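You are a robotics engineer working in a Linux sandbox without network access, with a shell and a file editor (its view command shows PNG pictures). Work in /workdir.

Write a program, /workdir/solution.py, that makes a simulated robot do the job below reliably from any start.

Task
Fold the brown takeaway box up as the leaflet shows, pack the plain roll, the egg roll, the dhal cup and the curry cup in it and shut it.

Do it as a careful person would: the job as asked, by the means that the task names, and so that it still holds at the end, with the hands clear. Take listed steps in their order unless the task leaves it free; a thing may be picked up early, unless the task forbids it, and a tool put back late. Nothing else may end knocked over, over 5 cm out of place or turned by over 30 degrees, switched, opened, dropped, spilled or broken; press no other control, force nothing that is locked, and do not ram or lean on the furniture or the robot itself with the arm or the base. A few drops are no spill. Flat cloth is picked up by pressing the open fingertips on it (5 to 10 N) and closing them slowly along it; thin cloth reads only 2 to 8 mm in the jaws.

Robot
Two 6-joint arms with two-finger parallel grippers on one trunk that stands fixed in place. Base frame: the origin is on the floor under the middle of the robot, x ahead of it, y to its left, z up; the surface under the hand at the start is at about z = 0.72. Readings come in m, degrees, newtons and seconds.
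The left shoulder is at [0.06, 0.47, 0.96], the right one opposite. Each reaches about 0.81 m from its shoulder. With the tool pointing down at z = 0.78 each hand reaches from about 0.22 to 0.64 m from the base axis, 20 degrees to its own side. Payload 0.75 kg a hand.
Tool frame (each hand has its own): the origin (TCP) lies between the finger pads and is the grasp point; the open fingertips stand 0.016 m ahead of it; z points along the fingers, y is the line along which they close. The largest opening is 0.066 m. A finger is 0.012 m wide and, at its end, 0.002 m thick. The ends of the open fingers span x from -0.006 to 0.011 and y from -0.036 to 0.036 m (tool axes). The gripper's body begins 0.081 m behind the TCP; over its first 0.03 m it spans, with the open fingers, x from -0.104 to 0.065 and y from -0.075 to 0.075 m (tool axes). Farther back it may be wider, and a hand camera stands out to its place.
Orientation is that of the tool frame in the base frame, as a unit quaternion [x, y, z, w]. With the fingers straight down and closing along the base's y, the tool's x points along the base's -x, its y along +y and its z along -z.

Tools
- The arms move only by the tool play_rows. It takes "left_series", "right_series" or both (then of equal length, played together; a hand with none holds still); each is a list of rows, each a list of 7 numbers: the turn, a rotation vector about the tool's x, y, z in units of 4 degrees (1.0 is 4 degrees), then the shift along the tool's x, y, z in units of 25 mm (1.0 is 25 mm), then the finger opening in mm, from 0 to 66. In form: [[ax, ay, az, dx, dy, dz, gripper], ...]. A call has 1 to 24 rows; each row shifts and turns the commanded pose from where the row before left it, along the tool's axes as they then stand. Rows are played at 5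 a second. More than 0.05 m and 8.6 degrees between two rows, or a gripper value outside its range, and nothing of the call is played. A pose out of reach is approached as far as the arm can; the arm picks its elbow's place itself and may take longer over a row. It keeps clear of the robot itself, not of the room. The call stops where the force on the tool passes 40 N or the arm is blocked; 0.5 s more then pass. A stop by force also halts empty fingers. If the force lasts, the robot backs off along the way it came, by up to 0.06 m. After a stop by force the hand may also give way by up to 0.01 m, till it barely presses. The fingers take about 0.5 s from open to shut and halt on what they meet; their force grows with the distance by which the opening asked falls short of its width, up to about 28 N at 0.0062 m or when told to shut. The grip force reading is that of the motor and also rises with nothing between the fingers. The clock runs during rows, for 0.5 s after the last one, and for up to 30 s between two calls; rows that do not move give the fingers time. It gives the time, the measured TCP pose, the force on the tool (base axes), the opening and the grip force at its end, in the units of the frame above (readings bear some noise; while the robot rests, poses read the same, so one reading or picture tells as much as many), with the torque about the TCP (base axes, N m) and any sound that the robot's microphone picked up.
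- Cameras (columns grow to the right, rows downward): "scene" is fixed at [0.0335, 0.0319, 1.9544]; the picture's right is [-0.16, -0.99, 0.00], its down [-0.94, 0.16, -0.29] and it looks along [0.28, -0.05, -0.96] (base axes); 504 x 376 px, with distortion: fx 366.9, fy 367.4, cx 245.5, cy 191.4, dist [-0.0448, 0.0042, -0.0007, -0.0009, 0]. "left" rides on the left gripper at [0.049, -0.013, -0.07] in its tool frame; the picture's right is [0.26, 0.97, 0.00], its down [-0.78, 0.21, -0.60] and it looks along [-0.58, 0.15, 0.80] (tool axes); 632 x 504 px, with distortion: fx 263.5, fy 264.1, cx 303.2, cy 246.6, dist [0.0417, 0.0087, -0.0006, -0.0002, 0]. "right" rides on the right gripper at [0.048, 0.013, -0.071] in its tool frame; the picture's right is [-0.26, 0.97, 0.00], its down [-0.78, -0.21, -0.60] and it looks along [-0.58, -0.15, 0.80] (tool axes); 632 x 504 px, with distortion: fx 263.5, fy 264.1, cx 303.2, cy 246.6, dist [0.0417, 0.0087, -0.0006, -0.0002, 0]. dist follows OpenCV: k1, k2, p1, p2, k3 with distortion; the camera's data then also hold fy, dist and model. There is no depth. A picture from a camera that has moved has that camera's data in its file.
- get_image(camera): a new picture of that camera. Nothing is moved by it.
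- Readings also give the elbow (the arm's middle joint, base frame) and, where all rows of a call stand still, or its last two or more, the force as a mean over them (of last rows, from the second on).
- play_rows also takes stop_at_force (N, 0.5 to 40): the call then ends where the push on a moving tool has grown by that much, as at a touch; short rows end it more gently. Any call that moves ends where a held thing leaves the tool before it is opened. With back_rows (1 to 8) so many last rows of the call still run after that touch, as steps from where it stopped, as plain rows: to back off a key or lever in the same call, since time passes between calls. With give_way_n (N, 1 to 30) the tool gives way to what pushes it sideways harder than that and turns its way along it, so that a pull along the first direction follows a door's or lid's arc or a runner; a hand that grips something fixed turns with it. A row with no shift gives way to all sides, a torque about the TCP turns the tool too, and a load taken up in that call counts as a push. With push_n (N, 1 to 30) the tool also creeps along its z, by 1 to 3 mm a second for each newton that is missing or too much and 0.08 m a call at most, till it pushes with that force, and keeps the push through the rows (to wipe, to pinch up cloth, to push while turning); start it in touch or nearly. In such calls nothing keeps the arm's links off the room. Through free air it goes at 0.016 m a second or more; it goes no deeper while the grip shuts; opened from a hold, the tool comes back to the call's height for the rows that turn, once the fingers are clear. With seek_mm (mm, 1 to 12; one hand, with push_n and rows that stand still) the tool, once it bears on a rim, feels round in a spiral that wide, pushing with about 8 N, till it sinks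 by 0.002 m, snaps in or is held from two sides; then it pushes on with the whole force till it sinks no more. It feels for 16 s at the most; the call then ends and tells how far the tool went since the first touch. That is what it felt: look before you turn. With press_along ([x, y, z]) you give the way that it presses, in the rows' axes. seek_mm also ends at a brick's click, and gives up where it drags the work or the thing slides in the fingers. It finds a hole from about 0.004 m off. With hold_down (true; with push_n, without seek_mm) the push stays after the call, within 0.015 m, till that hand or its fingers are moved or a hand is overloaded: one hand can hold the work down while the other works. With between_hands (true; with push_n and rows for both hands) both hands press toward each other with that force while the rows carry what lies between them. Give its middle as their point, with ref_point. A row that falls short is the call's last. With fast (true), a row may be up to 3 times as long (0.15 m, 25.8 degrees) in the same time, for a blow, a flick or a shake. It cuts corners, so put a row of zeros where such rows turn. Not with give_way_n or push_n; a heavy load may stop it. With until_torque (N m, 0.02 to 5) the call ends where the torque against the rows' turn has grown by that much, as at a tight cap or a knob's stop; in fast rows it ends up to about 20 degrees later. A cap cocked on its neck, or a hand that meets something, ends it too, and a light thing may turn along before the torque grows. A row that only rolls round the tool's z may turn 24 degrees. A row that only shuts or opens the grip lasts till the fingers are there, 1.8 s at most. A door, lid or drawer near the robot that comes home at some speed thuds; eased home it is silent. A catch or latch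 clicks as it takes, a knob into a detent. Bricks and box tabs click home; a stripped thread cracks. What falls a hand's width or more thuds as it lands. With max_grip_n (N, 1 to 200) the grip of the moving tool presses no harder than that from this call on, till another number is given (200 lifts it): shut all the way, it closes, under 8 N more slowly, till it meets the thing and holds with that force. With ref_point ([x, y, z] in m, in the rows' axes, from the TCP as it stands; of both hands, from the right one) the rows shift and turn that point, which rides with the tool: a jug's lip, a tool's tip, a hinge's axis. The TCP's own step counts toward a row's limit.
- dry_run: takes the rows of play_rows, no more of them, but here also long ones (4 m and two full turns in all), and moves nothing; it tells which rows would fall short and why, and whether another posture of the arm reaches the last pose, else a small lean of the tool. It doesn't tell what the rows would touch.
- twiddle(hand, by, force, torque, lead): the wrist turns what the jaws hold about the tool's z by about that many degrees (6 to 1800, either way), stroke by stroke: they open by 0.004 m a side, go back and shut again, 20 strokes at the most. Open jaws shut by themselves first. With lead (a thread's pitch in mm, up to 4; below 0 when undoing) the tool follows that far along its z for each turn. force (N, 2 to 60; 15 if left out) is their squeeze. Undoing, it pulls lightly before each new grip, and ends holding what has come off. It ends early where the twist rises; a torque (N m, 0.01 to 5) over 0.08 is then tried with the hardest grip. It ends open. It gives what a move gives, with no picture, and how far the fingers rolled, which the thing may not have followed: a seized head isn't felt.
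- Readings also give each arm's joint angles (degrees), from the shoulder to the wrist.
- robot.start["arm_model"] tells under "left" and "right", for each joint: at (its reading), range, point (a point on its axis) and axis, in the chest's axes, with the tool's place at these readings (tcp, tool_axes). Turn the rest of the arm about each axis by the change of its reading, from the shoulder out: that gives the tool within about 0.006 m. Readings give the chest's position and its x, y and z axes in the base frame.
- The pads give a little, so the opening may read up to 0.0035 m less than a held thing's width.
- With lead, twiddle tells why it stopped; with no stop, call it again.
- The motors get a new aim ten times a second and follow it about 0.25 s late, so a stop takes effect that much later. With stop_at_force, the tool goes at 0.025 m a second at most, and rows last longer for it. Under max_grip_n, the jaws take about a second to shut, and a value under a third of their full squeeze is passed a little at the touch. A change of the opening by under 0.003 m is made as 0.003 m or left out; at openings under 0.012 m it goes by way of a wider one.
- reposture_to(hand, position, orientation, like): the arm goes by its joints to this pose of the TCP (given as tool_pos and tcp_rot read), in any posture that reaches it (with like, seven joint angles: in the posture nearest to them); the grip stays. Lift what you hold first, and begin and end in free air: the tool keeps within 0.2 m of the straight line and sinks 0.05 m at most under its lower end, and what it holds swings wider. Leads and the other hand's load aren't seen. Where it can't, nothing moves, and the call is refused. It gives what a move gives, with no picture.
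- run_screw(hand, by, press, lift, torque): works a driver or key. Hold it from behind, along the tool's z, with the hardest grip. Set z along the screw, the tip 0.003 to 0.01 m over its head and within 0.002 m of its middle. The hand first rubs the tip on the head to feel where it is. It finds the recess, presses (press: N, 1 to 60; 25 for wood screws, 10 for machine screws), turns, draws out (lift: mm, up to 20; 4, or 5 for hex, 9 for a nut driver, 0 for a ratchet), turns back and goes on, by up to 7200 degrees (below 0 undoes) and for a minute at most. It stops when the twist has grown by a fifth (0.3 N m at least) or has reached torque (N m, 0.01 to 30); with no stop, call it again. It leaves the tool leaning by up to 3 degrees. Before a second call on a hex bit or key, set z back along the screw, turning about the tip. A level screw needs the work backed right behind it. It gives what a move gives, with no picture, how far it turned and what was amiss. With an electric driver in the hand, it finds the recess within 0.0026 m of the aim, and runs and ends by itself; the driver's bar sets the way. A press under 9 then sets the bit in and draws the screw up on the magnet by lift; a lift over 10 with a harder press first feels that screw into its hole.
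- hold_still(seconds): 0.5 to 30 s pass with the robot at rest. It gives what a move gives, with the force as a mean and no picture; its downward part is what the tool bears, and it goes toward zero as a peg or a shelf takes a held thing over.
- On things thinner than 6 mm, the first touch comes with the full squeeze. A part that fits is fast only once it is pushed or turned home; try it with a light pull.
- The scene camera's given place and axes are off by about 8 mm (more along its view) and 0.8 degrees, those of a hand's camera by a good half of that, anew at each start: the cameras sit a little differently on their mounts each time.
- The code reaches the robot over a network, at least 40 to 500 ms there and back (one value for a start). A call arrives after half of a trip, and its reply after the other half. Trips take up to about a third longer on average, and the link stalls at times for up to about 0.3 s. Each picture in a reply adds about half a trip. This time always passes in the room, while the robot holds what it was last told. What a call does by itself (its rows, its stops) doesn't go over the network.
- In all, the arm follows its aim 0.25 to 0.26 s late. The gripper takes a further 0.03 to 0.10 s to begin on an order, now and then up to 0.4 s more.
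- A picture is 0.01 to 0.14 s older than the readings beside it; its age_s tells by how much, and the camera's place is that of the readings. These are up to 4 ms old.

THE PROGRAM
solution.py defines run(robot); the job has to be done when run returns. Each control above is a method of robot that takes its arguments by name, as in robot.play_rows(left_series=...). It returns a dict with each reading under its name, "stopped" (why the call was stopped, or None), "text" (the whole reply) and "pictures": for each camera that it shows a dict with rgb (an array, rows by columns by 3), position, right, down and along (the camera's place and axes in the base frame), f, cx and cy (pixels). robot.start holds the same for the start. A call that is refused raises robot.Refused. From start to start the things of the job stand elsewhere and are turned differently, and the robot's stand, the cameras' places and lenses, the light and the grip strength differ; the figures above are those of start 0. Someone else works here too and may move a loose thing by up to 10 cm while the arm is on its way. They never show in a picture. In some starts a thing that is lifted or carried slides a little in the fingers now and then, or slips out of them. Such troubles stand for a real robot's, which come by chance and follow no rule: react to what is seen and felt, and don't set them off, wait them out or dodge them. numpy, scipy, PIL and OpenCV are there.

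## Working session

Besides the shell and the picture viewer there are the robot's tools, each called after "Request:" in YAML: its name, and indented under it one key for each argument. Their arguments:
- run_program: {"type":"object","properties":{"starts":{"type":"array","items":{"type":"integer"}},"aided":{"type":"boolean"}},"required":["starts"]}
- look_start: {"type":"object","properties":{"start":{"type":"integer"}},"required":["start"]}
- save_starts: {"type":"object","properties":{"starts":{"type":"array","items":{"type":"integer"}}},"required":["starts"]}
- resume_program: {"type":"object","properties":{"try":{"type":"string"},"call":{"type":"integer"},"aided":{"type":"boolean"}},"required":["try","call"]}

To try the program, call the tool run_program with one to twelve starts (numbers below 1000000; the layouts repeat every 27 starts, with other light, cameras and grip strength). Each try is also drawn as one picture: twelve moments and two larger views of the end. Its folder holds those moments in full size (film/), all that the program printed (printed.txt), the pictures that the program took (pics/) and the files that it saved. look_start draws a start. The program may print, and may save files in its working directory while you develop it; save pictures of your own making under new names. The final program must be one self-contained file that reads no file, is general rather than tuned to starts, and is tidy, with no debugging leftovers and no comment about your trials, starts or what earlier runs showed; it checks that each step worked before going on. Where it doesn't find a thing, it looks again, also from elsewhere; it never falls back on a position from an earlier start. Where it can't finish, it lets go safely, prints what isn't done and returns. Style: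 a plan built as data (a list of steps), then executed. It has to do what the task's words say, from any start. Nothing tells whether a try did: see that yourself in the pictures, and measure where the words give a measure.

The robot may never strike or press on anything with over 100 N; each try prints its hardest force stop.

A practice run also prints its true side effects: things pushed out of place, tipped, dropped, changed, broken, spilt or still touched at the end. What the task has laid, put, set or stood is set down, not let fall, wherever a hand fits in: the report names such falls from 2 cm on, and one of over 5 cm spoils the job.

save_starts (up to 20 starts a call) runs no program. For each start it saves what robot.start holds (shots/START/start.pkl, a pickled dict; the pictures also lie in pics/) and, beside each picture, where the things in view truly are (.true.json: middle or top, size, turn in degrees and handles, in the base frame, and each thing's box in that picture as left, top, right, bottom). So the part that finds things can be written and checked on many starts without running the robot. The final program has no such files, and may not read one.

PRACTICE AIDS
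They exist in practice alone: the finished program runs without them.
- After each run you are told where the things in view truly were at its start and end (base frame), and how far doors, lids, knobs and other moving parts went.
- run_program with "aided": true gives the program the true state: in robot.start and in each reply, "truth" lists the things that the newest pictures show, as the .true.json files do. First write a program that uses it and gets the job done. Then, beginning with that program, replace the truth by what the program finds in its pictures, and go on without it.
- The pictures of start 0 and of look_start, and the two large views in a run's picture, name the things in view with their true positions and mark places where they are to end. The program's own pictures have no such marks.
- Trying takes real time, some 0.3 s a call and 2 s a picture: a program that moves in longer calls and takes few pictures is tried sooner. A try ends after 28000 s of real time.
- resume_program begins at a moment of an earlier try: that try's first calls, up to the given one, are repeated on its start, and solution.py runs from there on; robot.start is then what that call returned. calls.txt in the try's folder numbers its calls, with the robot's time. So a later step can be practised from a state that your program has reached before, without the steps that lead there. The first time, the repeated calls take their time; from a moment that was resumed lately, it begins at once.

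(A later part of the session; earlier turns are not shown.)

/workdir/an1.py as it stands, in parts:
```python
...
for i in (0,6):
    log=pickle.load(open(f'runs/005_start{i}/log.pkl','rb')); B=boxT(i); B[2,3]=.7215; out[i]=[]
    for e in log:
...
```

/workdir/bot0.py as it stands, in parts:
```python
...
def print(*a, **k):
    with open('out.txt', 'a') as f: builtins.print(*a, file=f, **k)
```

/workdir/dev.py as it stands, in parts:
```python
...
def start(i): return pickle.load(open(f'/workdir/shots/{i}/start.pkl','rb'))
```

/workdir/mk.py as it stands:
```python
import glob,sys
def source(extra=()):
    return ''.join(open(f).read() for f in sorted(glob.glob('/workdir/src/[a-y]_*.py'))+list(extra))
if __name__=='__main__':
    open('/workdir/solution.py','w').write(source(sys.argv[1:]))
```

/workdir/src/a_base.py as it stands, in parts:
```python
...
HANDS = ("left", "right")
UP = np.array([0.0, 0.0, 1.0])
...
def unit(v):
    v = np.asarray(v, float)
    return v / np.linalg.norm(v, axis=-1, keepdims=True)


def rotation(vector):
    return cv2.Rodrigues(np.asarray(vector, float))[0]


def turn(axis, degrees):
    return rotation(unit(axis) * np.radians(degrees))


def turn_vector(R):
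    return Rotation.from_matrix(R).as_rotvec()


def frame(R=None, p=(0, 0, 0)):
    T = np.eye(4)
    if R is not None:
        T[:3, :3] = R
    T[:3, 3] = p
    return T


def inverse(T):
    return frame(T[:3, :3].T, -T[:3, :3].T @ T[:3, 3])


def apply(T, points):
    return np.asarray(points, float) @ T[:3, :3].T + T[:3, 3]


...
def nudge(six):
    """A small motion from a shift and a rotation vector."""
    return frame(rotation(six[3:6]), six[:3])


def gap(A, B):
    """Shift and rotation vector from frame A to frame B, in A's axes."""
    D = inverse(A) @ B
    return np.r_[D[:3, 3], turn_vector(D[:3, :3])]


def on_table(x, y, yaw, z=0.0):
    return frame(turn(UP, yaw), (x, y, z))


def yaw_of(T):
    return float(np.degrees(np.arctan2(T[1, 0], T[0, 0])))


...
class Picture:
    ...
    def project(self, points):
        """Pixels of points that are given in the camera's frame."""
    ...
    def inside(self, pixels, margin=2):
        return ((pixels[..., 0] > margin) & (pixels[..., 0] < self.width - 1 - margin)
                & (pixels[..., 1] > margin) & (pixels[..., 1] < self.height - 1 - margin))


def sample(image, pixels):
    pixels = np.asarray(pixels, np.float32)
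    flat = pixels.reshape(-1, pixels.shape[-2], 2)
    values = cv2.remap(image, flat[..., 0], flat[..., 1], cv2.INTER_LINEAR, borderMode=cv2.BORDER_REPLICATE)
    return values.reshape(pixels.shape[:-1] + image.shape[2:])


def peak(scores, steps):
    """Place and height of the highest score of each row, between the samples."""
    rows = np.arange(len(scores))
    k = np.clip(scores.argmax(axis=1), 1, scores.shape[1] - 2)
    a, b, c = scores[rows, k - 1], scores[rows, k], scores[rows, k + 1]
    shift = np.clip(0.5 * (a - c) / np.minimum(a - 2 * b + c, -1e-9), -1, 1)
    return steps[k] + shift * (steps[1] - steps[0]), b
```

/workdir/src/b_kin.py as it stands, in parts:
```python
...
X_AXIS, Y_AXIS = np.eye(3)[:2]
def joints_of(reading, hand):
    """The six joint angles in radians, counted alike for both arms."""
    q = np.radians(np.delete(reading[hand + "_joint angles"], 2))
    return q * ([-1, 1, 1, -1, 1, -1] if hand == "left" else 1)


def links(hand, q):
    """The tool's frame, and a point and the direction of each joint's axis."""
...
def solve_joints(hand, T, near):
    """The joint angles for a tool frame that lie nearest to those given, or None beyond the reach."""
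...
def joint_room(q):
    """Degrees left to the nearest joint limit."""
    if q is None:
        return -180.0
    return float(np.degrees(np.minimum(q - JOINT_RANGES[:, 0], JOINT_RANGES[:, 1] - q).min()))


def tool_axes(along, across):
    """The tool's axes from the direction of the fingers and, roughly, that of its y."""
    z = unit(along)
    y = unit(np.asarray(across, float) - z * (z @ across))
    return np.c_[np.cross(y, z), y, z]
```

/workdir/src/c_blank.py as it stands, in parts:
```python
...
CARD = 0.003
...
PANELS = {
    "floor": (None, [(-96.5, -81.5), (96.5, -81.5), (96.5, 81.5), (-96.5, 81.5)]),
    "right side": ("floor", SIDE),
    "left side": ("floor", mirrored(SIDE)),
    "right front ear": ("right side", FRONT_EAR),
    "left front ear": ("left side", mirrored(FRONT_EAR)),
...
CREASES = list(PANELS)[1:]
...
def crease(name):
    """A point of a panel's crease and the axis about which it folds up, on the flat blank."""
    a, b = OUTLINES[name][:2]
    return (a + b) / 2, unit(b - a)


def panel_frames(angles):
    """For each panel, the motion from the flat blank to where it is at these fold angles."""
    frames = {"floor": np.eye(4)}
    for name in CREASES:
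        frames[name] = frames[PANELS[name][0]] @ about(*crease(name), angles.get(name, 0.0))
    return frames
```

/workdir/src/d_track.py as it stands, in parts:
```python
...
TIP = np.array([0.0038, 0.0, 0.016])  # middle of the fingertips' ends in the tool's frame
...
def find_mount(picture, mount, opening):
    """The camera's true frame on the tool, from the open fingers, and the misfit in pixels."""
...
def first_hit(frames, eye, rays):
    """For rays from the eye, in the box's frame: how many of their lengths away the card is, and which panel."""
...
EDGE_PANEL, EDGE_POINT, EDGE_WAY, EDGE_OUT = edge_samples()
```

Request:
run_program:
  starts: [6]

```text
start 6: the program ran to its end; ended at 50 s after 46 calls; force stops 0; side effects: none; picture: runs/006_start6/film.png
truly, at the start (base frame, m): brown takeaway box middle [0.476, 0.202, 0.721], turned -4.0 degrees; plain roll middle [0.585, -0.045, 0.733], turned -97.0 degrees; brown takeaway box inside top [0.477, 0.203, 0.723], turned -4.0 degrees; egg roll middle [0.526, -0.149, 0.733], turned -81.0 degrees; dhal cup middle [0.331, -0.113, 0.734], turned -54.0 degrees; curry cup middle [0.468, -0.062, 0.734], turned 3.0 degrees; brown takeaway box left side middle [0.354, 0.211, 0.721], turned to 0.0 degrees (shut 90.0, open 0.0); brown takeaway box left front ear middle [0.346, 0.103, 0.721], turned to -0.0 degrees (shut 90.0, open 0.0); brown takeaway box left back ear middle [0.362, 0.318, 0.721], turned to 0.0 degrees (shut 90.0, open 0.0); brown takeaway box front wall middle [0.469, 0.094, 0.721], turned to -0.0 degrees (shut 90.0, open 0.0); brown takeaway box wall top middle [0.466, 0.064, 0.721], turned to -0.0 degrees (shut 90.0, open 0.0); brown takeaway box back wall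 middle [0.484, 0.31, 0.721], turned to -0.0 degrees (shut 90.0, open 0.0); brown takeaway box inner wall middle [0.464, 0.035, 0.721], turned to -0.0 degrees (shut 90.0, open 0.0); brown takeaway box right side middle [0.599, 0.193, 0.721], turned to 0.0 degrees (shut 90.0, open 0.0); brown takeaway box left lid wing middle [0.38, 0.424, 0.721], turned to 0.0 degrees (shut 90.0, open 0.0); brown takeaway box right front ear middle [0.591, 0.086, 0.721], turned to -0.0 degrees (shut 90.0, open 0.0)
truly, at the end (base frame, m): brown takeaway box middle [0.476, 0.202, 0.721], turned -4.0 degrees; plain roll middle [0.585, -0.045, 0.733], turned -97.0 degrees; brown takeaway box inside top [0.477, 0.203, 0.723], turned -4.0 degrees; egg roll middle [0.526, -0.149, 0.733], turned -81.0 degrees; dhal cup middle [0.331, -0.113, 0.734], turned -54.0 degrees; curry cup middle [0.468, -0.062, 0.734], turned 3.0 degrees; brown takeaway box left back ear middle [0.362, 0.318, 0.721], turned to 0.0 degrees (shut 90.0, open 0.0); brown takeaway box left lid wing middle [0.38, 0.424, 0.721], turned to 0.0 degrees (shut 90.0, open 0.0); brown takeaway box left side middle [0.354, 0.211, 0.721], turned to 0.0 degrees (shut 90.0, open 0.0); brown takeaway box back wall middle [0.484, 0.31, 0.721], turned to -0.0 degrees (shut 90.0, open 0.0); brown takeaway box lid middle [0.492, 0.412, 0.721], turned to 0.0 degrees (shut 90.0, open 0.0); brown takeaway box left front ear middle [0.346, 0.103, 0.721], turned to -0.0 degrees (shut 90.0, open 0.0); brown takeaway box lid flap middle [0.499, 0.511, 0.721], turned to 0.0 degrees (shut 90.0, open 0.0); brown takeaway box front wall middle [0.469, 0.094, 0.721], turned to -0.0 degrees (shut 90.0, open 0.0); brown takeaway box right back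 ear middle [0.607, 0.3, 0.721], turned to 0.0 degrees (shut 90.0, open 0.0); brown takeaway box right lid wing middle [0.604, 0.408, 0.721], turned to 0.0 degrees (shut 90.0, open 0.0)
truly, parts that move: brown takeaway box left side turns from 90 (shut) to 0 (open) degrees: 0 at the start, 0 to 0 on the way, 0 at the end; brown takeaway box left front ear turns from 90 (shut) to 0 (open) degrees: -0 at the start, -0 to -0 on the way, -0 at the end; brown takeaway box left back ear turns from 90 (shut) to 0 (open) degrees: 0 at the start, 0 to 0 on the way, 0 at the end; brown takeaway box front wall turns from 90 (shut) to 0 (open) degrees: -0 at the start, -0 to -0 on the way, -0 at the end; brown takeaway box wall top turns from 90 (shut) to 0 (open) degrees: -0 at the start, -0 to -0 on the way, -0 at the end; brown takeaway box back wall turns from 90 (shut) to 0 (open) degrees: -0 at the start, -0 to -0 on the way, -0 at the end; brown takeaway box inner wall turns from 90 (shut) to 0 (open) degrees: -0 at the start, -0 to -0 on the way, -0 at the end; brown takeaway box right side turns from 90 (shut) to 0 (open) degrees: 0 at the start, 0 to 0 on the way, 0 at the end
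```

```bash
cd /workdir; cat runs/006_start6/out.txt | tr -s ' '
```

```text
 left t 2.3 cmd [0.45 0.25 0.8 ] err [ 0.1 -4.9 4.5] [-0.3 -0.3 0.1] F [-1.4, 0.5, 0.4] w 0.0659 0.1
0.3 [-0.1 0.16 0.5 -0.34 0.58 -0.12] [-0.1 0.2 0.4 -0.3 0.5 -0.1] [-5.7, 2.5, 1.4]
0.6 [ 0.33 0.29 0.49 -0.03 0.72 0.69] [ 0.3 0.4 0.5 -0. 0.6 0.6] [-5.1, 2.9, 1.5]
0.9 [0.48 0.57 0.65 0.28 0.87 0.66] [0.5 0.7 0.8 0.2 0.9 0.7] [-5.4, 2.0, 1.0]
1.2 [0.85 0.93 0.93 0.47 1.24 1.37] [0.9 1. 1. 0.5 1.2 1.4] [-5.8, 2.7, 1.3]
1.5 [1.12 1.14 1.23 0.97 1.54 1.46] [1.1 1.3 1.4 1. 1.6 1.5] [-5.6, 2.6, 0.9]
1.8 [1.48 1.41 1.42 1.23 1.82 1.66] [1.4 1.5 1.5 1.2 1.8 1.6] [-5.7, 2.4, 1.9]
2.1 [1.8 1.76 2.09 1.55 2.4 2.15] [1.8 1.9 2.1 1.4 2.3 2.3] [-5.6, 2.7, 1.8]
2.4 [2.17 2.01 2.03 1.56 2.34 2.5 ] [2.1 2.2 2.2 1.6 2.4 2.5] [-4.9, 2.2, 1.4]
2.7 [2.41 2.38 2.43 2.02 2.67 3.05] [2.4 2.5 2.6 2. 2.8 3.1] [-5.8, 2.2, 1.3]
2.4 [2.42 2.46 2.58 2.28 2.59 3.02] [2.4 2.5 2.6 2.2 2.5 3.1] [-2.7, 1.4, 1.4]
2.1 [2.44 2.38 2.42 1.65 1.99 2.73] [2.4 2.5 2.6 1.7 2.1 2.7] [1.9, -0.3, -0.8]
1.8 [2.15 2.36 2.35 1.63 1.95 2.43] [2.1 2.5 2.4 1.5 1.9 2.5] [5.7, -1.6, -1.2]
1.5 [1.84 2.37 2.15 1.18 1.7 2.05] [1.8 2.5 2.3 1.1 1.8 2.1] [6.2, -1.7, -2.0]
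1.2 [1.47 2.32 1.98 0.91 1.46 1.61] [1.4 2.4 1.9 0.9 1.3 1.6] [5.9, -2.2, -3.7]
0.9 [1.3 1.88 1.55 0.59 1.22 1.51] [1.3 2. 1.6 0.6 1.1 1.6] [5.8, -2.5, -3.8]
0.6 [1.01 1.67 1.22 0.28 0.84 1.53] [1. 1.8 1.3 0.2 0.9 1.6] [6.0, -2.7, -3.8]
0.3 [ 0.74 1.49 1.23 -0.11 0.86 0.92] [ 0.7 1.6 1.3 -0.1 0.9 1. ] [6.4, -3.0, -2.6]
0.0 [ 0.3 1.22 0.92 -0.31 0.62 0.6 ] [ 0.2 1.3 1. -0.3 0.7 0.6] [6.6, -3.5, -3.1]
3.0 [2.62 2.4 2.27 2.53 2.71 2.73] [2.6 2.5 2.4 2.5 2.8 2.8] [-6.2, 3.7, 1.4]
3.0 [2.69 2.52 2.41 2.47 2.81 2.95] [2.6 2.7 2.5 2.5 2.9 3. ] [-5.8, 2.6, 1.0]
0.0 [0.03 1.11 0.69 0.22 0.21 0.36] [0. 1.2 0.8 0.1 0.2 0.5] [6.0, -3.6, -2.8]
0.0 [ 0.07 1.1 0.65 -0.35 0.05 0.51] [ 0. 1.2 0.7 -0.4 0.1 0.5] [6.4, -3.1, -1.6]
 left t 27.8 cmd [0.33 0.33 0.8 ] err [ 3.2 -1.6 -1.4] [-0.2 -0. -0.3] F [3.3, -2.9, -2.4] w 0.0659 0.0
0.3 [0.17 0.49 0.52 0.26 0.12 0.32] [0.3 0.6 0.6 0.1 0.1 0.5] [3.4, -1.9, -1.6]
0.6 [0.17 0.5 0.55 0.54 0.36 0.33] [0.3 0.6 0.6 0.4 0.3 0.5] [-1.2, 0.8, -0.1]
0.9 [0.54 0.44 0.71 0.57 0.94 0.85] [0.6 0.6 0.8 0.5 1. 0.9] [-4.6, 1.7, -0.6]
1.2 [1.05 0.58 0.96 0.7 0.84 1.11] [1. 0.7 1. 0.7 0.9 1.2] [-3.5, 0.6, 0.9]
1.5 [1.14 0.92 1.22 0.94 1.06 1.46] [1.2 1. 1.2 0.9 0.9 1.6] [-4.9, 1.2, 1.9]
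1.8 [1.36 1.49 1.83 1.42 1.74 1.75] [1.4 1.6 1.8 1.4 1.6 1.7] [-3.3, 2.5, 1.7]
2.1 [1.76 1.61 1.96 1.66 2.02 1.93] [1.8 1.7 1.9 1.6 1.9 2.1] [-5.3, 1.5, 0.3]
2.4 [2.16 1.76 2.08 1.8 2.02 2.23] [2.2 1.9 2.1 1.7 1.9 2.4] [-3.5, 0.9, 2.9]
2.7 [2.16 2.28 2.45 2.48 2.4 2.52] [2.3 2.4 2.5 2.4 2.4 2.7] [-5.4, 2.4, 1.0]
2.4 [2.26 2.29 2.48 2.33 2.44 2.48] [2.3 2.4 2.6 2.3 2.4 2.7] [-2.1, 0.3, 1.3]
2.1 [2.32 2.25 2.51 1.91 1.9 2.46] [2.4 2.4 2.6 1.9 1.9 2.5] [2.5, -1.7, -2.1]
1.8 [2.19 2.27 2.46 1.82 1.88 2.13] [2.3 2.4 2.5 1.7 1.9 2.3] [3.0, -1.2, -1.3]
1.5 [1.89 2.14 2.07 1.39 1.23 1.93] [1.9 2.2 2.1 1.4 1.2 2. ] [5.6, -2.7, -2.1]
1.2 [1.52 1.97 1.91 1.38 1.13 1.39] [1.6 2.1 1.9 1.3 1.1 1.4] [4.7, -3.4, -2.7]
0.9 [1.34 1.45 1.47 1.03 0.77 1.27] [1.4 1.5 1.5 1. 0.7 1.4] [4.1, -2.2, -2.8]
0.6 [1.05 0.92 0.98 0.67 0.4 1.12] [1.1 1.1 1.1 0.6 0.4 1.2] [4.8, -2.7, -3.3]
0.3 [0.85 0.86 0.94 0.09 0.24 0.74] [0.9 0.9 0.9 0.1 0.2 0.8] [4.3, -2.2, -2.5]
0.0 [ 0.39 0.78 0.84 -0.05 0.22 0.38] [ 0.4 0.9 0.8 -0.1 0.2 0.5] [4.1, -2.6, -3.2]
3.0 [2.69 2.43 2.89 2.5 2.94 2.74] [2.7 2.5 2.8 2.4 2.8 2.9] [-4.3, 2.1, 1.5]
3.0 [2.74 2.42 2.84 2.6 2.75 3.01] [2.8 2.6 2.9 2.5 2.8 3.1] [-3.7, 1.3, 1.0]
0.0 [0.29 0.89 0.85 0.15 0.04 0.35] [ 0.3 1. 0.8 0.1 -0.1 0.5] [4.8, -3.1, -2.7]
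0.0 [ 0.28 0.82 0.73 -0.01 -0.12 0.18] [ 0.3 1. 0.8 0. -0.1 0.3] [4.1, -2.4, -2.7]
```

```bash
cd /workdir
python3 -c "
from dev import *
out=pickle.load(open('an1.pkl','rb'))
for i,L in out.items():
    A=[];y=[]
    for q,T,_,C,info,cmd,M0 in L[1:]:
        R=T[:3,:3]; yaw=turn(UP,np.degrees(q[0])); A.append(np.c_[R,np.eye(3),yaw[:,:2]]); y.append(R@M0[:3,3])
    A=np.vstack(A);y=np.concatenate(y)
    for n in (3,6,8):
        x=np.linalg.lstsq(A[:,:n],y,rcond=None)[0]; print(i,n,x*1000,(A[:,:n]@x-y).std()*1000)
    print(np.degrees(np.array([turn_vector(L[0][6][:3,:3].T@o[6][:3,:3]) for o in L]).std(0)))
    E=np.array([links('left',o[0])[0][:3,3]-o[1][:3,3] for o in L]); print('FK-TCP',E.mean(0)*1000,E.std(0)*1000)
"
```

```text
0 3 [ 49.125  -12.8821 -71.2558] 0.6890158091457926
0 6 [ 48.8033 -12.8002 -70.2761  -0.4839   0.8655   1.1285] 0.33975226723640345
0 8 [ 48.8066 -12.8175 -70.2336  -0.6161   0.8977   1.1669   0.1506   0.0055] 0.3388339120743432
[0.1267 0.1657 0.1722]
FK-TCP [ 0.4251 -0.1165 -0.2953] [0.2311 0.273  0.2274]
6 3 [ 47.9862 -12.4754 -71.6639] 0.49909047415756996
6 6 [ 47.9924 -12.65   -70.7619   0.5048   0.9843   1.0918] 0.3404353739312366
6 8 [ 47.9944 -12.6514 -70.748    0.5334   1.033    1.1045  -0.0002  -0.0595] 0.34034029749478606
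[0.1157 0.1337 0.1256]
FK-TCP [ 0.3529 -0.202  -0.3629] [0.2402 0.2589 0.2582]
```

```bash
cd /workdir; cat > src/e_world.py <<'E'


# ---------------------------------------------------------------- what is believed about the arms and the box

TABLE = 0.72
OFFSETS = {"left": slice(0, 6), "right": slice(6, 12), "scene": slice(12, 18)}
BOX, FOLDS, UNKNOWNS = slice(18, 24), slice(24, 24 + len(CREASES)), 24 + len(CREASES)
HANGS_ON = np.zeros((len(PANELS), len(CREASES)))
for _k, _name in enumerate(CREASES):
    HANGS_ON[_k + 1] = HANGS_ON[list(PANELS).index(PANELS[_name][0])]
    HANGS_ON[_k + 1, _k] = 1


class Belief:
    """A Kalman filter over the joints' true offsets, the scene camera's, the box's place and its fold angles."""

    def __init__(self):
        self.x = np.zeros(UNKNOWNS)
        joints = np.radians([2.0, 1.0, 1.0, 3.5, 2.5, 3.0])
        self.P = np.diag(np.r_[joints, joints, 0.006, 0.006, 0.01, np.radians([0.7] * 3),
                               0.02, 0.02, 0.001, 0.002, 0.002, 0.1, [0.002] * len(CREASES)] ** 2)
        self.mounts = {}

    def box(self, x=None):
        six = (self.x if x is None else x)[BOX]
        return frame(rotation(UP * six[5]) @ rotation([six[3], six[4], 0]), six[:3] + UP * (TABLE + CARD / 2))

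    def angles(self, x=None):
        return dict(zip(CREASES, np.degrees((self.x if x is None else x)[FOLDS])))

    def forget(self, index, value, doubt):
        self.P[index, :] = self.P[:, index] = 0
        self.x[index], self.P[index, index] = value, doubt ** 2

    def place_box(self, T, shift=0.01, degrees=3.0):
        for k, value, doubt in ((0, T[0, 3], shift), (1, T[1, 3], shift), (5, np.radians(yaw_of(T)), np.radians(degrees))):
            self.forget(BOX.start + k, value, doubt)

    def unsettle(self, shift=0.005, degrees=2.0):
        for k, doubt in ((0, shift), (1, shift), (5, np.radians(degrees))):
            self.P[BOX.start + k, BOX.start + k] += doubt ** 2

    def expect(self, name, degrees, doubt=10.0):
        self.forget(FOLDS.start + CREASES.index(name), np.radians(degrees), np.radians(doubt))

    def tool(self, hand, q, x=None):
        return links(hand, q + (self.x if x is None else x)[OFFSETS[hand]])[0]

    def eye(self, camera, picture, q, x=None):
        x = self.x if x is None else x
        if camera == "scene":
            return picture.pose @ nudge(x[OFFSETS[camera]])
        return self.tool(camera, q, x) @ self.mounts[camera]

    def see_box(self, camera, picture, q=None, reaches=(30, 20, 10, 5, 3, 3), show=None):
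        """Fits the box's outline to a picture. Returns the share of the outline that matches."""
        jitter = np.r_[[0.0007] * 3, [0.002] * 3] * (0.1 if camera == "scene" else 1)
        prior = np.zeros((UNKNOWNS + 6, UNKNOWNS + 6))
        prior[:UNKNOWNS, :UNKNOWNS] = np.linalg.inv(self.P)
        prior[UNKNOWNS:, UNKNOWNS:] = np.diag(jitter ** -2.0)
        x0 = np.r_[self.x, np.zeros(6)]
        x = x0.copy()
        rigid = np.r_[OFFSETS[camera], BOX, UNKNOWNS:UNKNOWNS + 6]
        dark = cv2.dilate((cv2.blur(picture.grey, (5, 5)) < 50).astype(np.uint8), np.ones((7, 7), np.uint8)).astype(np.float32)
        blurred = cv2.GaussianBlur(picture.warmth, (0, 0), 1.5)

        def view(x):
            return inverse(self.eye(camera, picture, q, x) @ nudge(x[UNKNOWNS:])) @ self.box(x)

        def posed(x):
            frames = panel_frames(self.angles(x))
            return frames, np.array([frames[name] for name in PANELS])[EDGE_PANEL]

        for reach in reaches:
            V, (frames, F) = view(x), posed(x)
            eye = inverse(V)[:3, 3]
            way, out = (np.einsum("nij,nj->ni", F[:, :3, :3], v) for v in (EDGE_WAY, EDGE_OUT))
            middle = np.einsum("nij,nj->ni", F[:, :3, :3], EDGE_POINT) + F[:, :3, 3]
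            aside = unit(np.cross(way, middle - eye))
            aside *= np.sign((aside * out).sum(axis=1))[:, None]
            flat = EDGE_POINT + UP * (np.sign((F[:, :3, 2] * aside).sum(axis=1)) * CARD / 2)[:, None]
            points = np.einsum("nij,nj->ni", F[:, :3, :3], flat) + F[:, :3, 3]
            at = picture.project(apply(V, points))
            across = unit(picture.project(apply(V, points + way * 1e-4)) - at + 1e-12)[:, ::-1] * (1, -1)
            across *= np.sign(((picture.project(apply(V, points + aside * 1e-4)) - at) * across).sum(axis=1))[:, None]
            distance = np.linalg.norm(points - eye, axis=1)
            use = (apply(V, points)[:, 2] > 0.03) & picture.inside(at, 4)
            use &= first_hit(frames, eye, points + aside * (distance * 0.006)[:, None] - eye)[1] < 0
            use &= (EDGE_PANEL != 0) | (reach < 6)
            steps = np.arange(-reach, reach + 0.1, 0.5)
            line = at[:, None] + across[:, None] * steps[:, None]
            hidden = sample(dark, line) > 0.01
            score = -np.gradient(sample(blurred if reach > 6 else picture.warmth, line), axis=1)
            offset, strength = peak(score * ~hidden * picture.inside(line) * np.exp(-0.5 * (steps / reach) ** 2), steps)
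            use &= ~hidden[:, len(steps) // 2]
            expected = int(use.sum())
            use &= strength > 0.004
            if use.sum() < 10:
                return 0.0
            found, across, flat, panel = (at + across * offset[:, None])[use], across[use], flat[use], EDGE_PANEL[use]
            for _ in range(3):
                V, (frames, F) = view(x), posed(x)
                points = np.einsum("nij,nj->ni", F[use, :3, :3], flat) + F[use, :3, 3]
                seen = apply(V, points)
                at = picture.project(seen)
                miss = ((at - found) * across).sum(axis=1)
                slope = np.stack([((picture.project(seen + step) - at) * across).sum(axis=1) / 1e-6
                                  for step in np.eye(3) * 1e-6], axis=1)
                J = np.zeros((len(miss), len(x)))
                for k in rigid:
                    J[:, k] = ((apply(view(x + 1e-6 * (np.arange(len(x)) == k)), points) - seen) * slope).sum(axis=1) / 1e-6
                for k, name in enumerate(CREASES):
                    pivot, axis = crease(name)
                    swing = np.cross(frames[name][:3, :3] @ axis, points - apply(frames[name], pivot))
                    J[:, FOLDS.start + k] = (swing @ V[:3, :3].T * slope).sum(axis=1) * HANGS_ON[panel, k]
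                scale = max(0.6, reach / 5)
                weight = 1 / (1 + (miss / scale) ** 2) / scale ** 2 / 4
                H = J.T @ (J * weight[:, None]) + prior
                x = x - np.linalg.solve(H, J.T @ (weight * miss) + prior @ (x - x0))
        if show:
            im = cv2.resize(picture.rgb[:, :, ::-1].astype(np.uint8), None, fx=2, fy=2, interpolation=cv2.INTER_CUBIC)
            for a, e in zip(at, miss):
                cv2.circle(im, tuple(np.round(a * 2 + .5).astype(int)), 2, (0, 200, 0) if abs(e) < 1 else (0, 0, 255), -1)
            cv2.imwrite(show, im)
        self.x, self.P = x[:UNKNOWNS], np.linalg.inv(H)[:UNKNOWNS, :UNKNOWNS]
        self.last_jitter = x[UNKNOWNS:]
        return float((np.abs(miss) < 1.2).sum() / expected)
E
cat > bot1.py <<'E'


import pickle, builtins
def print(*a, **k):
    with open('out.txt', 'a') as f: builtins.print(*a, file=f, **k)
np.set_printoptions(precision=4, suppress=True, linewidth=200)
DOWN = tool_axes(-UP, Y_AXIS)
FRICTION = np.radians([0.35, 0.62, 0.48, 0.25, 0.25, 0.35]); SAG = np.radians([0, 0.35, -0.25, 0, 0, 0])
def between(A, B, s):
    return frame(A[:3, :3] @ rotation(turn_vector(A[:3, :3].T @ B[:3, :3]) * s), A[:3, 3] + (B[:3, 3] - A[:3, 3]) * s)
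def line(A, B, step=0.03, ang=7.0):
    g = gap(A, B); n = max(1, int(np.ceil(max(np.linalg.norm(g[:3]) / step, np.degrees(np.linalg.norm(g[3:])) / ang))))
    return [between(A, B, (k + 1) / n) for k in range(n)]
def true_box(truth):
    b = [t for t in truth if t['name'] == 'brown takeaway box'][0]
    return on_table(*b['centre'][:2], b['yaw'], 0.7215)
def short(n): return ''.join(w[0] for w in n.split()).upper() if n != 'lid' else 'lid'
def tstate(truth):
    s = ' '.join(f"{short(t['name'][19:])}={t['now']:.0f}" for t in truth or [] if 'now' in t and t['name'].startswith('brown') and abs(t['now']) >= 0.5)
    for t in truth or []:
        if t['name'] == 'brown takeaway box': s += f" box={t['centre']},{t['yaw']},tilt{t['tilt']}"
    return s
class Bot:
    def __init__(s, robot):
        s.r = robot; s.last = robot.start; s.log = []; s.w = Belief(); s.truth = robot.start.get('truth')
        s.cmd = {h: links(h, s.q(h))[0] for h in HANDS}
        s.aim = {h: s.q(h) for h in HANDS}
        s.way = {h: np.zeros(6) for h in HANDS}
        s.grip = {h: s.last[h + '_width'] * 1000 for h in HANDS}
        for h in HANDS:
            if h in robot.start['pictures']:
                pic = Picture(robot.start['pictures'][h])
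                s.w.mounts[h] = find_mount(pic, inverse(s.cmd[h]) @ pic.pose, s.last[h + '_width'])[0]
    def q(s, h): return joints_of(s.last, h)
    def T(s, h): return s.w.tool(h, s.q(h))
    def A(s, h): return s.w.tool(h, s.aim[h])
    def note(s, kind, r, **kw):
        s.log.append(dict(kind=kind, cmd=dict(s.cmd), aim=dict(s.aim), x=s.w.x.copy(), P=s.w.P.copy(), mounts=dict(s.w.mounts), r={k: v for k, v in r.items() if k != 'pictures'}, **kw))
    def save(s): pickle.dump(s.log, open('log.pkl', 'wb'))
    def look(s, cam, tag='', fit=True):
        r = s.r.get_image(camera=cam); s.truth = r.get('truth'); pic = Picture(r['pictures'][cam]); q = s.q(cam) if cam != 'scene' else None
        s.note('pic', r, cam=cam, pic=r['pictures'][cam], q=q, tag=tag, last={k: v for k, v in s.last.items() if k != 'pictures'})
        m = s.w.see_box(cam, pic, q) if fit else 0
        print(f'  #{len(s.log)} look', cam, tag, 'match %.2f' % m, 'box', s.w.x[BOX][:2], np.degrees(s.w.x[BOX][5]).round(1), ' '.join(f'{short(k)}={v:.0f}' for k, v in s.w.angles().items() if abs(v) > 1), '| TRUE', tstate(s.truth))
        return pic
    def play(s, h, poses, grips=None, tag='', quiet=False, **kw):
        grips = [s.grip[h]] * len(poses) if grips is None else (list(grips) if np.ndim(grips) else [grips] * len(poses))
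        dq = s.w.x[OFFSETS[h]]; plan = []; q = s.aim[h]; way = s.way[h]
        for T in poses:
            qt = solve_joints(h, T, q + dq)
            if qt is None or joint_room(qt - dq) < 1.2: print('OUT OF REACH', h, T[:3, 3], None if qt is None else np.degrees(qt)); s.save(); raise RuntimeError('reach')
            way = np.clip(way + (qt - dq - q) / np.radians(0.1), -1, 1); q = qt - dq
            plan.append((q, way, links(h, q - SAG + FRICTION * way)[0]))
        for k in range(0, len(poses), 24):
            rows = []; A = s.cmd[h]
            for (q, way, T), g in zip(plan[k:k + 24], grips[k:k + 24]):
                d = gap(A, T); rows.append([float(x) for x in (*np.degrees(d[3:]) / 4, *d[:3] / 0.025, g)]); A = T
            s.last = s.r.play_rows(**{h + '_series': rows}, **kw); s.cmd[h] = A; s.grip[h] = g; s.aim[h] = q; s.way[h] = way
            s.note('move', s.last, hand=h); s.truth = s.last.get('truth', s.truth)
            extra = [l for l in s.last['text'].split('\n') if not l.startswith(('left_', 'right_', 'chest', 't:', 'left joints', 'right joints'))]
            if extra or s.last['stopped']: print('   >>', s.last['stopped'], extra)
            if s.last['stopped']: s.aim[h] = s.q(h); s.cmd[h] = links(h, s.q(h))[0]; s.way[h] = np.zeros(6); break
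        if not quiet: s.say(h, tag)
    def say(s, h, tag=''):
        Bi = inverse(s.w.box()); M = Bi @ s.T(h); A = Bi @ s.A(h)
        print(f'#{len(s.log)}', tag, h[0], 'aim', (apply(A, TIP) * 1000).round(1), 'err', ((apply(M, TIP) - apply(A, TIP)) * 1000).round(1), np.degrees(turn_vector(M[:3, :3] @ A[:3, :3].T)).round(1), 'F', (Bi[:3, :3] @ s.last[h + '_force']).round(1), 'w', s.last[h + '_width'], s.last[h + '_gripper_force'], tstate(s.truth))
    def go(s, h, T, g=None, step=0.03, ang=7.0, **kw): s.play(h, line(s.A(h), T, step, ang), g, **kw)
def tip_at(R, p, local=TIP): return frame(R, np.asarray(p, float) - R @ local)
E
cat > t5.py <<'E'
def run(robot):
    b=Bot(robot); h='left'; w=b.w
    w.place_box(true_box(b.truth),0.001,0.4)
    b.look(h)
    B=w.box()
    R=tool_axes(-UP,X_AXIS)   # +y finger toward +x of the box
    b.go(h,B@tip_at(DOWN,[0.05,0,0.12])); b.look(h)
    b.go(h,B@tip_at(R,[0.1,0,0.10])); b.look(h)
    b.go(h,B@tip_at(R,[0.122,0,0.03])); b.look(h)
    B=w.box()
    tilt=3.0
    R2=turn(Y_AXIS,tilt)@R
    def A_at(R,p,g): return B@tip_at(R,p,TIP+[0,-g/2000,0])
    b.go(h,A_at(R2,[0.090,0,0.012],66),step=0.01); b.look(h)
    B=w.box()
    for z in (0.004,0.001,-0.002,-0.005):
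        b.go(h,A_at(R2,[0.090,0,z],66),step=0.003,tag='down')
    b.look(h)
    for g in (62,58,55):
        b.play(h,[A_at(R2,[0.090,0,-0.005],g)]*2,g,tag='close')
    b.look(h)
    for t,g in ((0,55),(-4,52),(-8,52),(-12,49),(-16,46)):
        b.play(h,[A_at(turn(Y_AXIS,t)@R,[0.090,0,-0.005],g)]*2,g,tag=f'tilt{t}')
    b.look(h)
    for t,g in ((-16,40),(-16,32),(-12,24),(-8,16),(-4,12)):
        b.play(h,[A_at(turn(Y_AXIS,t)@R,[0.090,0,-0.005],g)]*2,g,tag=f'tilt{t}')
    b.look(h,fit=False)
    b.play(h,[A_at(R,[0.090,0,0.0],40)]*3,40)
    b.go(h,A_at(R,[0.090,0,0.09],40),66); b.look(h,fit=False)
    b.save()
E
python3 mk.py bot1.py t5.py
```

```text
(no output)
```

Request:
run_program:
  starts: [0]
  aided: true

```text
start 0: the program ran to its end; ended at 39 s after 33 calls; force stops 0; side effects: none; picture: runs/007_start0/film.png
truly, at the start (base frame, m): brown takeaway box middle [0.371, 0.312, 0.721], turned 9.0 degrees; plain roll middle [0.619, 0.075, 0.733], turned 6.0 degrees; brown takeaway box inside top [0.371, 0.314, 0.723], turned 9.0 degrees; egg roll middle [0.47, -0.033, 0.733], turned -77.0 degrees; dhal cup middle [0.456, 0.054, 0.734], turned -112.0 degrees; curry cup middle [0.315, 0.034, 0.734], turned -126.0 degrees; brown takeaway box back wall middle [0.354, 0.419, 0.721], turned to -0.0 degrees (shut 90.0, open 0.0); brown takeaway box right back ear middle [0.476, 0.438, 0.721], turned to 0.0 degrees (shut 90.0, open 0.0); brown takeaway box right side middle [0.493, 0.332, 0.721], turned to 0.0 degrees (shut 90.0, open 0.0); brown takeaway box left back ear middle [0.233, 0.399, 0.721], turned to 0.0 degrees (shut 90.0, open 0.0); brown takeaway box left side middle [0.25, 0.293, 0.721], turned to -0.0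 degrees (shut 90.0, open 0.0); brown takeaway box lid middle [0.338, 0.521, 0.721], turned to -0.0 degrees (shut 90.0, open 0.0); brown takeaway box front wall middle [0.388, 0.205, 0.721], turned to -0.0 degrees (shut 90.0, open 0.0); brown takeaway box right lid wing middle [0.448, 0.542, 0.721], turned to 0.0 degrees (shut 90.0, open 0.0); brown takeaway box wall top middle [0.393, 0.176, 0.721], turned to -0.0 degrees (shut 90.0, open 0.0); brown takeaway box right front ear middle [0.51, 0.226, 0.721], turned to -0.0 degrees (shut 90.0, open 0.0)
truly, at the end (base frame, m): brown takeaway box middle [0.372, 0.312, 0.722], turned 9.0 degrees; plain roll middle [0.619, 0.075, 0.733], turned 6.0 degrees; brown takeaway box inside top [0.372, 0.313, 0.723], turned 9.0 degrees; egg roll middle [0.47, -0.033, 0.733], turned -77.0 degrees; dhal cup middle [0.456, 0.054, 0.734], turned -112.0 degrees; curry cup middle [0.315, 0.034, 0.734], turned -126.0 degrees; brown takeaway box right side middle [0.494, 0.331, 0.721], turned to -0.0 degrees (shut 90.0, open 0.0); brown takeaway box right front ear middle [0.511, 0.225, 0.722], turned to 0.0 degrees (shut 90.0, open 0.0); brown takeaway box right back ear middle [0.477, 0.437, 0.722], turned to 0.0 degrees (shut 90.0, open 0.0); brown takeaway box front wall middle [0.389, 0.205, 0.722], turned to 0.0 degrees (shut 90.0, open 0.0); brown takeaway box back wall middle [0.355, 0.419, 0.721], turned to -0.0 degrees (shut 90.0, open 0.0); brown takeaway box wall top middle [0.394, 0.175, 0.722], turned to -0.0 degrees (shut 90.0, open 0.0); brown takeaway box inner wall middle [0.399, 0.146, 0.722], turned to 0.0 degrees (shut 90.0, open 0.0); brown takeaway box right lid wing middle [0.449, 0.541, 0.722], turned to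 0.0 degrees (shut 90.0, open 0.0); brown takeaway box left side middle [0.251, 0.292, 0.722], turned to 0.0 degrees (shut 90.0, open 0.0); brown takeaway box lid middle [0.339, 0.52, 0.721], turned to 0.0 degrees (shut 90.0, open 0.0)
truly, parts that move: brown takeaway box back wall turns from 90 (shut) to 0 (open) degrees: -0 at the start, -0 to -0 on the way, -0 at the end; brown takeaway box right back ear turns from 90 (shut) to 0 (open) degrees: 0 at the start, 0 to 0 on the way, 0 at the end; brown takeaway box right side turns from 90 (shut) to 0 (open) degrees: 0 at the start, 0 to 1.4 on the way, -0 at the end; brown takeaway box left back ear turns from 90 (shut) to 0 (open) degrees: 0 at the start, 0 to 0 on the way, 0 at the end; brown takeaway box left side turns from 90 (shut) to 0 (open) degrees: -0 at the start, -0 to -0 on the way, 0 at the end; brown takeaway box lid turns from 90 (shut) to 0 (open) degrees: -0 at the start, -0 to -0 on the way, 0 at the end; brown takeaway box front wall turns from 90 (shut) to 0 (open) degrees: -0 at the start, -0 to -0 on the way, 0 at the end; brown takeaway box right lid wing turns from 90 (shut) to 0 (open) degrees: 0 at the start, 0 to 0 on the way, 0 at the end
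```

```bash
cd /workdir; cat > last.sh <<'E'
#!/bin/bash
d=$(ls -dt /workdir/runs/* | head -1); echo $d; tr -s ' ' < $d/out.txt | sed 's/\[ /[/g' | tail -n ${1:-200}; tail -5 $d/printed.txt
E
chmod +x last.sh; ./last.sh
```

```text
/workdir/runs/007_start0
 #1 look left match 0.91 box [0.3708 0.3121] 9.0 | TRUE box=[0.371, 0.312, 0.721],9.0,tilt0
#2 l aim [50. -0. 120.] err [-1.4 -0.3 1.4] [0.1 0.1 0.1] F [-3.5 2.8 0.7] w 0.066 0.1 box=[0.371, 0.312, 0.721],9.0,tilt0
 #3 look left match 0.92 box [0.3707 0.3122] 9.0 | TRUE box=[0.371, 0.312, 0.721],9.0,tilt0
#4 l aim [100.1 -0. 99.8] err [-1.8 2.3 -0.1] [0.3 0.3 0.4] F [-4.3 2.3 1.1] w 0.066 0.0 box=[0.371, 0.312, 0.721],9.0,tilt0
 #5 look left match 0.82 box [0.3704 0.3123] 9.0 | TRUE box=[0.371, 0.312, 0.721],9.0,tilt0
#6 l aim [122.3 -0.3 29.7] err [0.2 1.7 -1.1] [0.3 0.4 0.3] F [-6.4 2.3 1.6] w 0.066 0.1 box=[0.371, 0.312, 0.721],9.0,tilt0
 #7 look left match 0.97 box [0.3702 0.3123] 9.1 | TRUE box=[0.371, 0.312, 0.721],9.0,tilt0
#8 l aim [123. -0. 10.3] err [-0.7 1.9 -1.2] [0.2 0.2 0.3] F [-5.2 0.9 2.6] w 0.066 0.1 box=[0.371, 0.312, 0.721],9.0,tilt0
 #9 look left match 0.97 box [0.3699 0.3124] 9.1 | TRUE box=[0.371, 0.312, 0.721],9.0,tilt0
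#10 down l aim [123. 0. 2.3] err [2.7 0.8 0.5] [-0.1 -0.1 0.1] F [-2.4 1.3 2.8] w 0.066 0.2 box=[0.371, 0.312, 0.721],9.0,tilt0
#11 down l aim [123. -0. -0.7] err [2.6 0.9 1.1] [-0.1 -0.1 0.1] F [-2.8 0.3 1.2] w 0.066 0.1 box=[0.371, 0.312, 0.721],9.0,tilt0
#12 down l aim [123. -0. -3.7] err [3. 1.1 2.9] [0. -0.2 0.2] F [-6.8 5. 7.2] w 0.0653 0.1 box=[0.371, 0.312, 0.721],9.0,tilt0
#13 down l aim [123. 0. -6.7] err [3. 1.1 5.9] [0. -0.2 0.2] F [-7.6 4.1 12.7] w 0.0651 0.0 box=[0.371, 0.312, 0.721],9.0,tilt0
 #14 look left match 1.00 box [0.3698 0.3124] 9.2 | TRUE box=[0.371, 0.312, 0.721],9.0,tilt0
#15 close l aim [121.1 -0.1 -6.7] err [5.5 1.1 6. ] [-0.4 -0.6 0.3] F [7.3 -2.4 3.9] w 0.0616 0.0 box=[0.372, 0.312, 0.721],9.0,tilt0
#16 close l aim [119.1 -0.1 -6.6] err [6.1 1.2 6.5] [-0.4 -0.9 0.6] F [6.1 -0.6 5.2] w 0.0572 0.0 box=[0.372, 0.312, 0.721],9.0,tilt0
#17 close l aim [117.6 -0.1 -6.5] err [6.1 1.4 6.1] [-0.3 -0.8 0.5] F [6.3 -0.9 3. ] w 0.0546 0.2 box=[0.372, 0.312, 0.721],9.0,tilt0
 #18 look left match 0.98 box [0.3698 0.3125] 9.1 | TRUE box=[0.372, 0.312, 0.721],9.0,tilt0
#19 tilt0 l aim [117.6 -0.1 -5. ] err [6.4 1. 6.5] [-0.5 -1.1 0.3] F [6.6 -0.8 3.8] w 0.0543 0.6 RS=1 box=[0.372, 0.312, 0.721],9.0,tilt0
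#20 tilt-4 l aim [116. -0.1 -3.2] err [6.4 1. 6.4] [-0.2 -1. 0.2] F [7.4 -2. 3.3] w 0.051 0.1 RS=1 box=[0.371, 0.312, 0.721],9.0,tilt0
#21 tilt-8 l aim [115.8 -0.1 -1.4] err [6.2 0.9 6.5] [-0.4 -0.9 0. ] F [5.8 -1.7 2.6] w 0.0508 0.2 RS=1 box=[0.371, 0.312, 0.721],9.0,tilt0
#22 tilt-12 l aim [114.1 -0.1 0.1] err [6.3 1.2 6.1] [-0.1 -0.8 0.1] F [6. -0.9 2.9] w 0.0473 0.1 RS=1 box=[0.372, 0.312, 0.721],9.0,tilt0
#23 tilt-16 l aim [112.2 -0.1 1.3] err [6.4 0.4 6.7] [-0.6 -0.8 -0. ] F [6. -1.8 2.9] w 0.0473 0.1 RS=1 box=[0.371, 0.312, 0.721],9.0,tilt0
 #24 look left match 0.94 box [0.3698 0.3124] 9.2 | TRUE RS=1 box=[0.371, 0.312, 0.721],9.0,tilt0
#25 tilt-16 l aim [109.3 -0.1 0.4] err [7.1 -1.3 7.5] [-0.5 -1.2 -0.1] F [5.5 -2.1 1.6] w 0.0398 0.1 RS=1 box=[0.372, 0.312, 0.721],9.0,tilt0
#26 tilt-16 l aim [105.5 -0.1 -0.7] err [6.7 -0.6 7.3] [-0.3 -1.3 0.1] F [5.6 -1.7 1.9] w 0.0312 0.1 RS=1 box=[0.371, 0.312, 0.722],9.0,tilt0
#27 tilt-12 l aim [101.8 -0.1 -2.6] err [5.4 -1. 6.9] [-0.3 -0.9 0.2] F [-4.4 1.6 12. ] w 0.024 0.0 RS=1 box=[0.37, 0.312, 0.721],9.0,tilt0
#28 tilt-8 l aim [98. -0.1 -4. ] err [7.7 -0.7 6.5] [-0.5 -1.1 -0.1] F [-1.9 0.7 6.7] w 0.0156 0.1 RS=1 box=[0.372, 0.312, 0.721],9.0,tilt0
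#29 tilt-4 l aim [96.1 -0.1 -4.7] err [7.7 -0.1 6.1] [-0.4 -1.2 0.2] F [-2.2 0.6 7.5] w 0.011 0.1 RS=1 box=[0.373, 0.312, 0.721],9.0,tilt0
 #30 look left match 0.00 box [0.3698 0.3124] 9.2 | TRUE RS=1 box=[0.373, 0.312, 0.721],9.0,tilt0
#31 l aim [110.1 -0.1 -0.1] err [-1.2 -0.7 1.7] [0.1 0.2 -0.2] F [-6.3 2. 4.9] w 0.0398 0.0 box=[0.365, 0.312, 0.722],8.0,tilt0
#32 l aim [110.1 -0.1 89.9] err [-0.3 1.7 -3.8] [0.3 0.8 0.2] F [1.1 0.8 -3.2] w 0.066 0.1 box=[0.372, 0.312, 0.722],9.0,tilt0
 #33 look left match 0.00 box [0.3698 0.3124] 9.2 | TRUE box=[0.372, 0.312, 0.722],9.0,tilt0
```

```bash
cd /workdir; cat > pics.py <<'E'
"""pics.py run_dir cols scale n1 n2 ... : montage of logged pictures (rotated upright), optional crop via CROP env"""
import sys,os,glob,pickle,cv2,numpy as np
d=sys.argv[1]
if d=='last': d=max(glob.glob('/workdir/runs/*'),key=os.path.getmtime)
elif not os.path.exists(d): d=sorted(glob.glob(f'/workdir/runs/{d}*'))[0]
log=pickle.load(open(d+'/log.pkl','rb')); cols=int(sys.argv[2]); sc=float(sys.argv[3])
ns=[int(a) for a in sys.argv[4:]] or [k+1 for k,e in enumerate(log) if e['kind']=='pic']
ims=[]
for n in ns:
    e=log[n-1]; im=e['pic']['rgb'][:,:,::-1]
    if 'CROP' in os.environ: x0,y0,x1,y1=map(int,os.environ['CROP'].split(',')); im=im[y0:y1,x0:x1]
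    if e['cam']!='scene': im=cv2.rotate(im,cv2.ROTATE_180)
    im=cv2.resize(np.ascontiguousarray(im),None,fx=sc,fy=sc,interpolation=cv2.INTER_CUBIC if sc>1 else cv2.INTER_AREA)
    cv2.putText(im,f"{n} {e['cam'][0]} {e['tag']}",(3,14),0,0.5,(0,255,255),1); ims.append(im)
h=max(i.shape[0] for i in ims); w=max(i.shape[1] for i in ims); M=np.zeros((-(-len(ims)//cols)*h,cols*w,3),np.uint8)
for k,i in enumerate(ims): M[k//cols*h:k//cols*h+i.shape[0],k%cols*w:k%cols*w+i.shape[1]]=i
cv2.imwrite('/workdir/v/a.png',M)
E
CROP=130,60,500,300 python3 pics.py last 3 1.3 9 14 18 24 30 33
```

```text
(no output)
```

View /workdir/v/a.png

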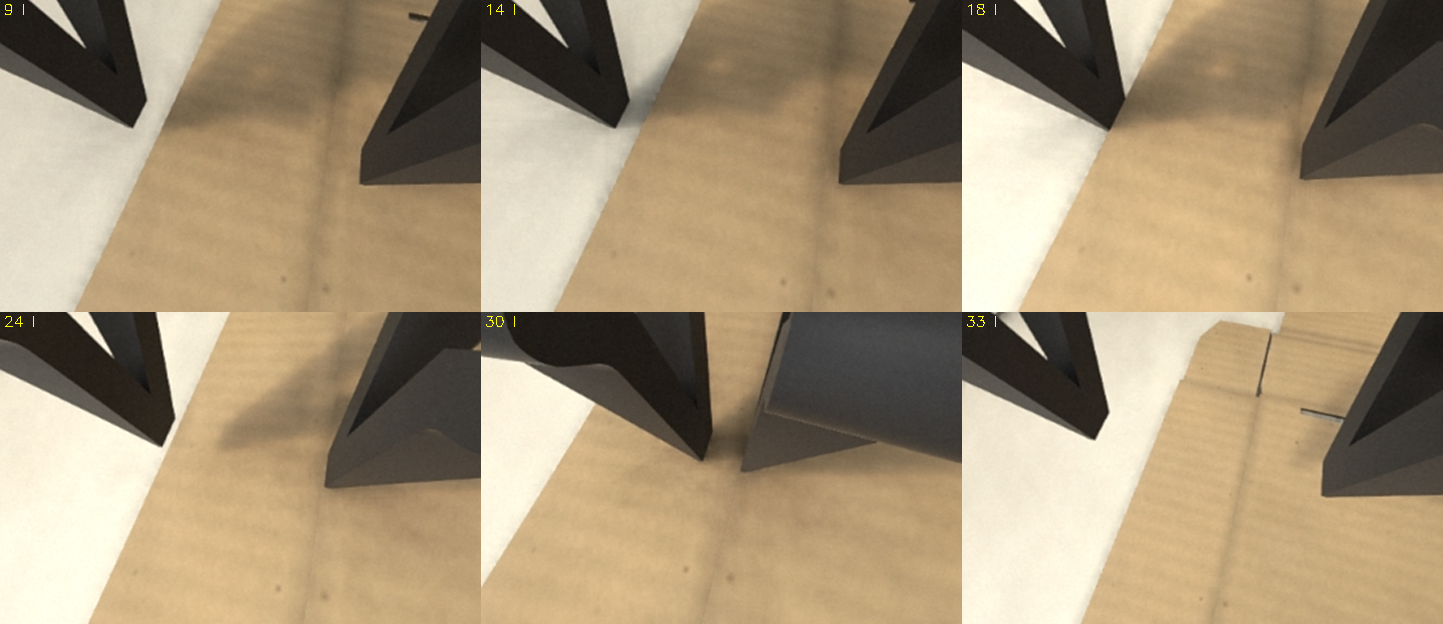

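```bash
cd /workdir; cat > t5.py <<'E'
def run(robot):
    b=Bot(robot); h='left'; w=b.w
    w.place_box(true_box(b.truth),0.001,0.4)
    b.look(h)
    B=w.box()
    R=tool_axes(-UP,X_AXIS)   # +y finger toward +x of the box
    b.go(h,B@tip_at(R,[0.1,0,0.10])); b.look(h)
    b.go(h,B@tip_at(R,[0.122,0,0.03])); b.look(h)
    B=w.box()
    R2=turn(Y_AXIS,3.5)@R
    def A_at(R,p,g): return B@tip_at(R,p,TIP+[0,-g/2000,0])
    x=0.087
    b.go(h,A_at(R2,[x,0,0.012],66),step=0.01)
    for z in (0.001,-0.003):
        b.go(h,A_at(R2,[x,0,z],66),step=0.003,tag='down')
    b.look(h)
    for g in (61,56):
        b.play(h,[A_at(R2,[x,0,-0.004],g)]*2,g,tag='close')
    b.play(h,[A_at(R2,[x,0,-0.005],57)]*5,0,tag='close',max_grip_n=4)
    b.look(h)
    for t in (0,-3,-6,-10,-14,-18):
        g=b.last['left_width']*1000
        b.play(h,[A_at(turn(Y_AXIS,t)@R,[x,0,-0.005],g)]*2,0,tag=f'tilt{t}')
        if t in(-6,-18): b.look(h,fit=False)
    b.play(h,[A_at(R,[x,0,0.0],40)]*3,40)
    b.go(h,A_at(R,[x,0,0.09],40),66); b.look(h,fit=False)
    b.save()
E
python3 mk.py bot1.py t5.py
```

```text
(no output)
```

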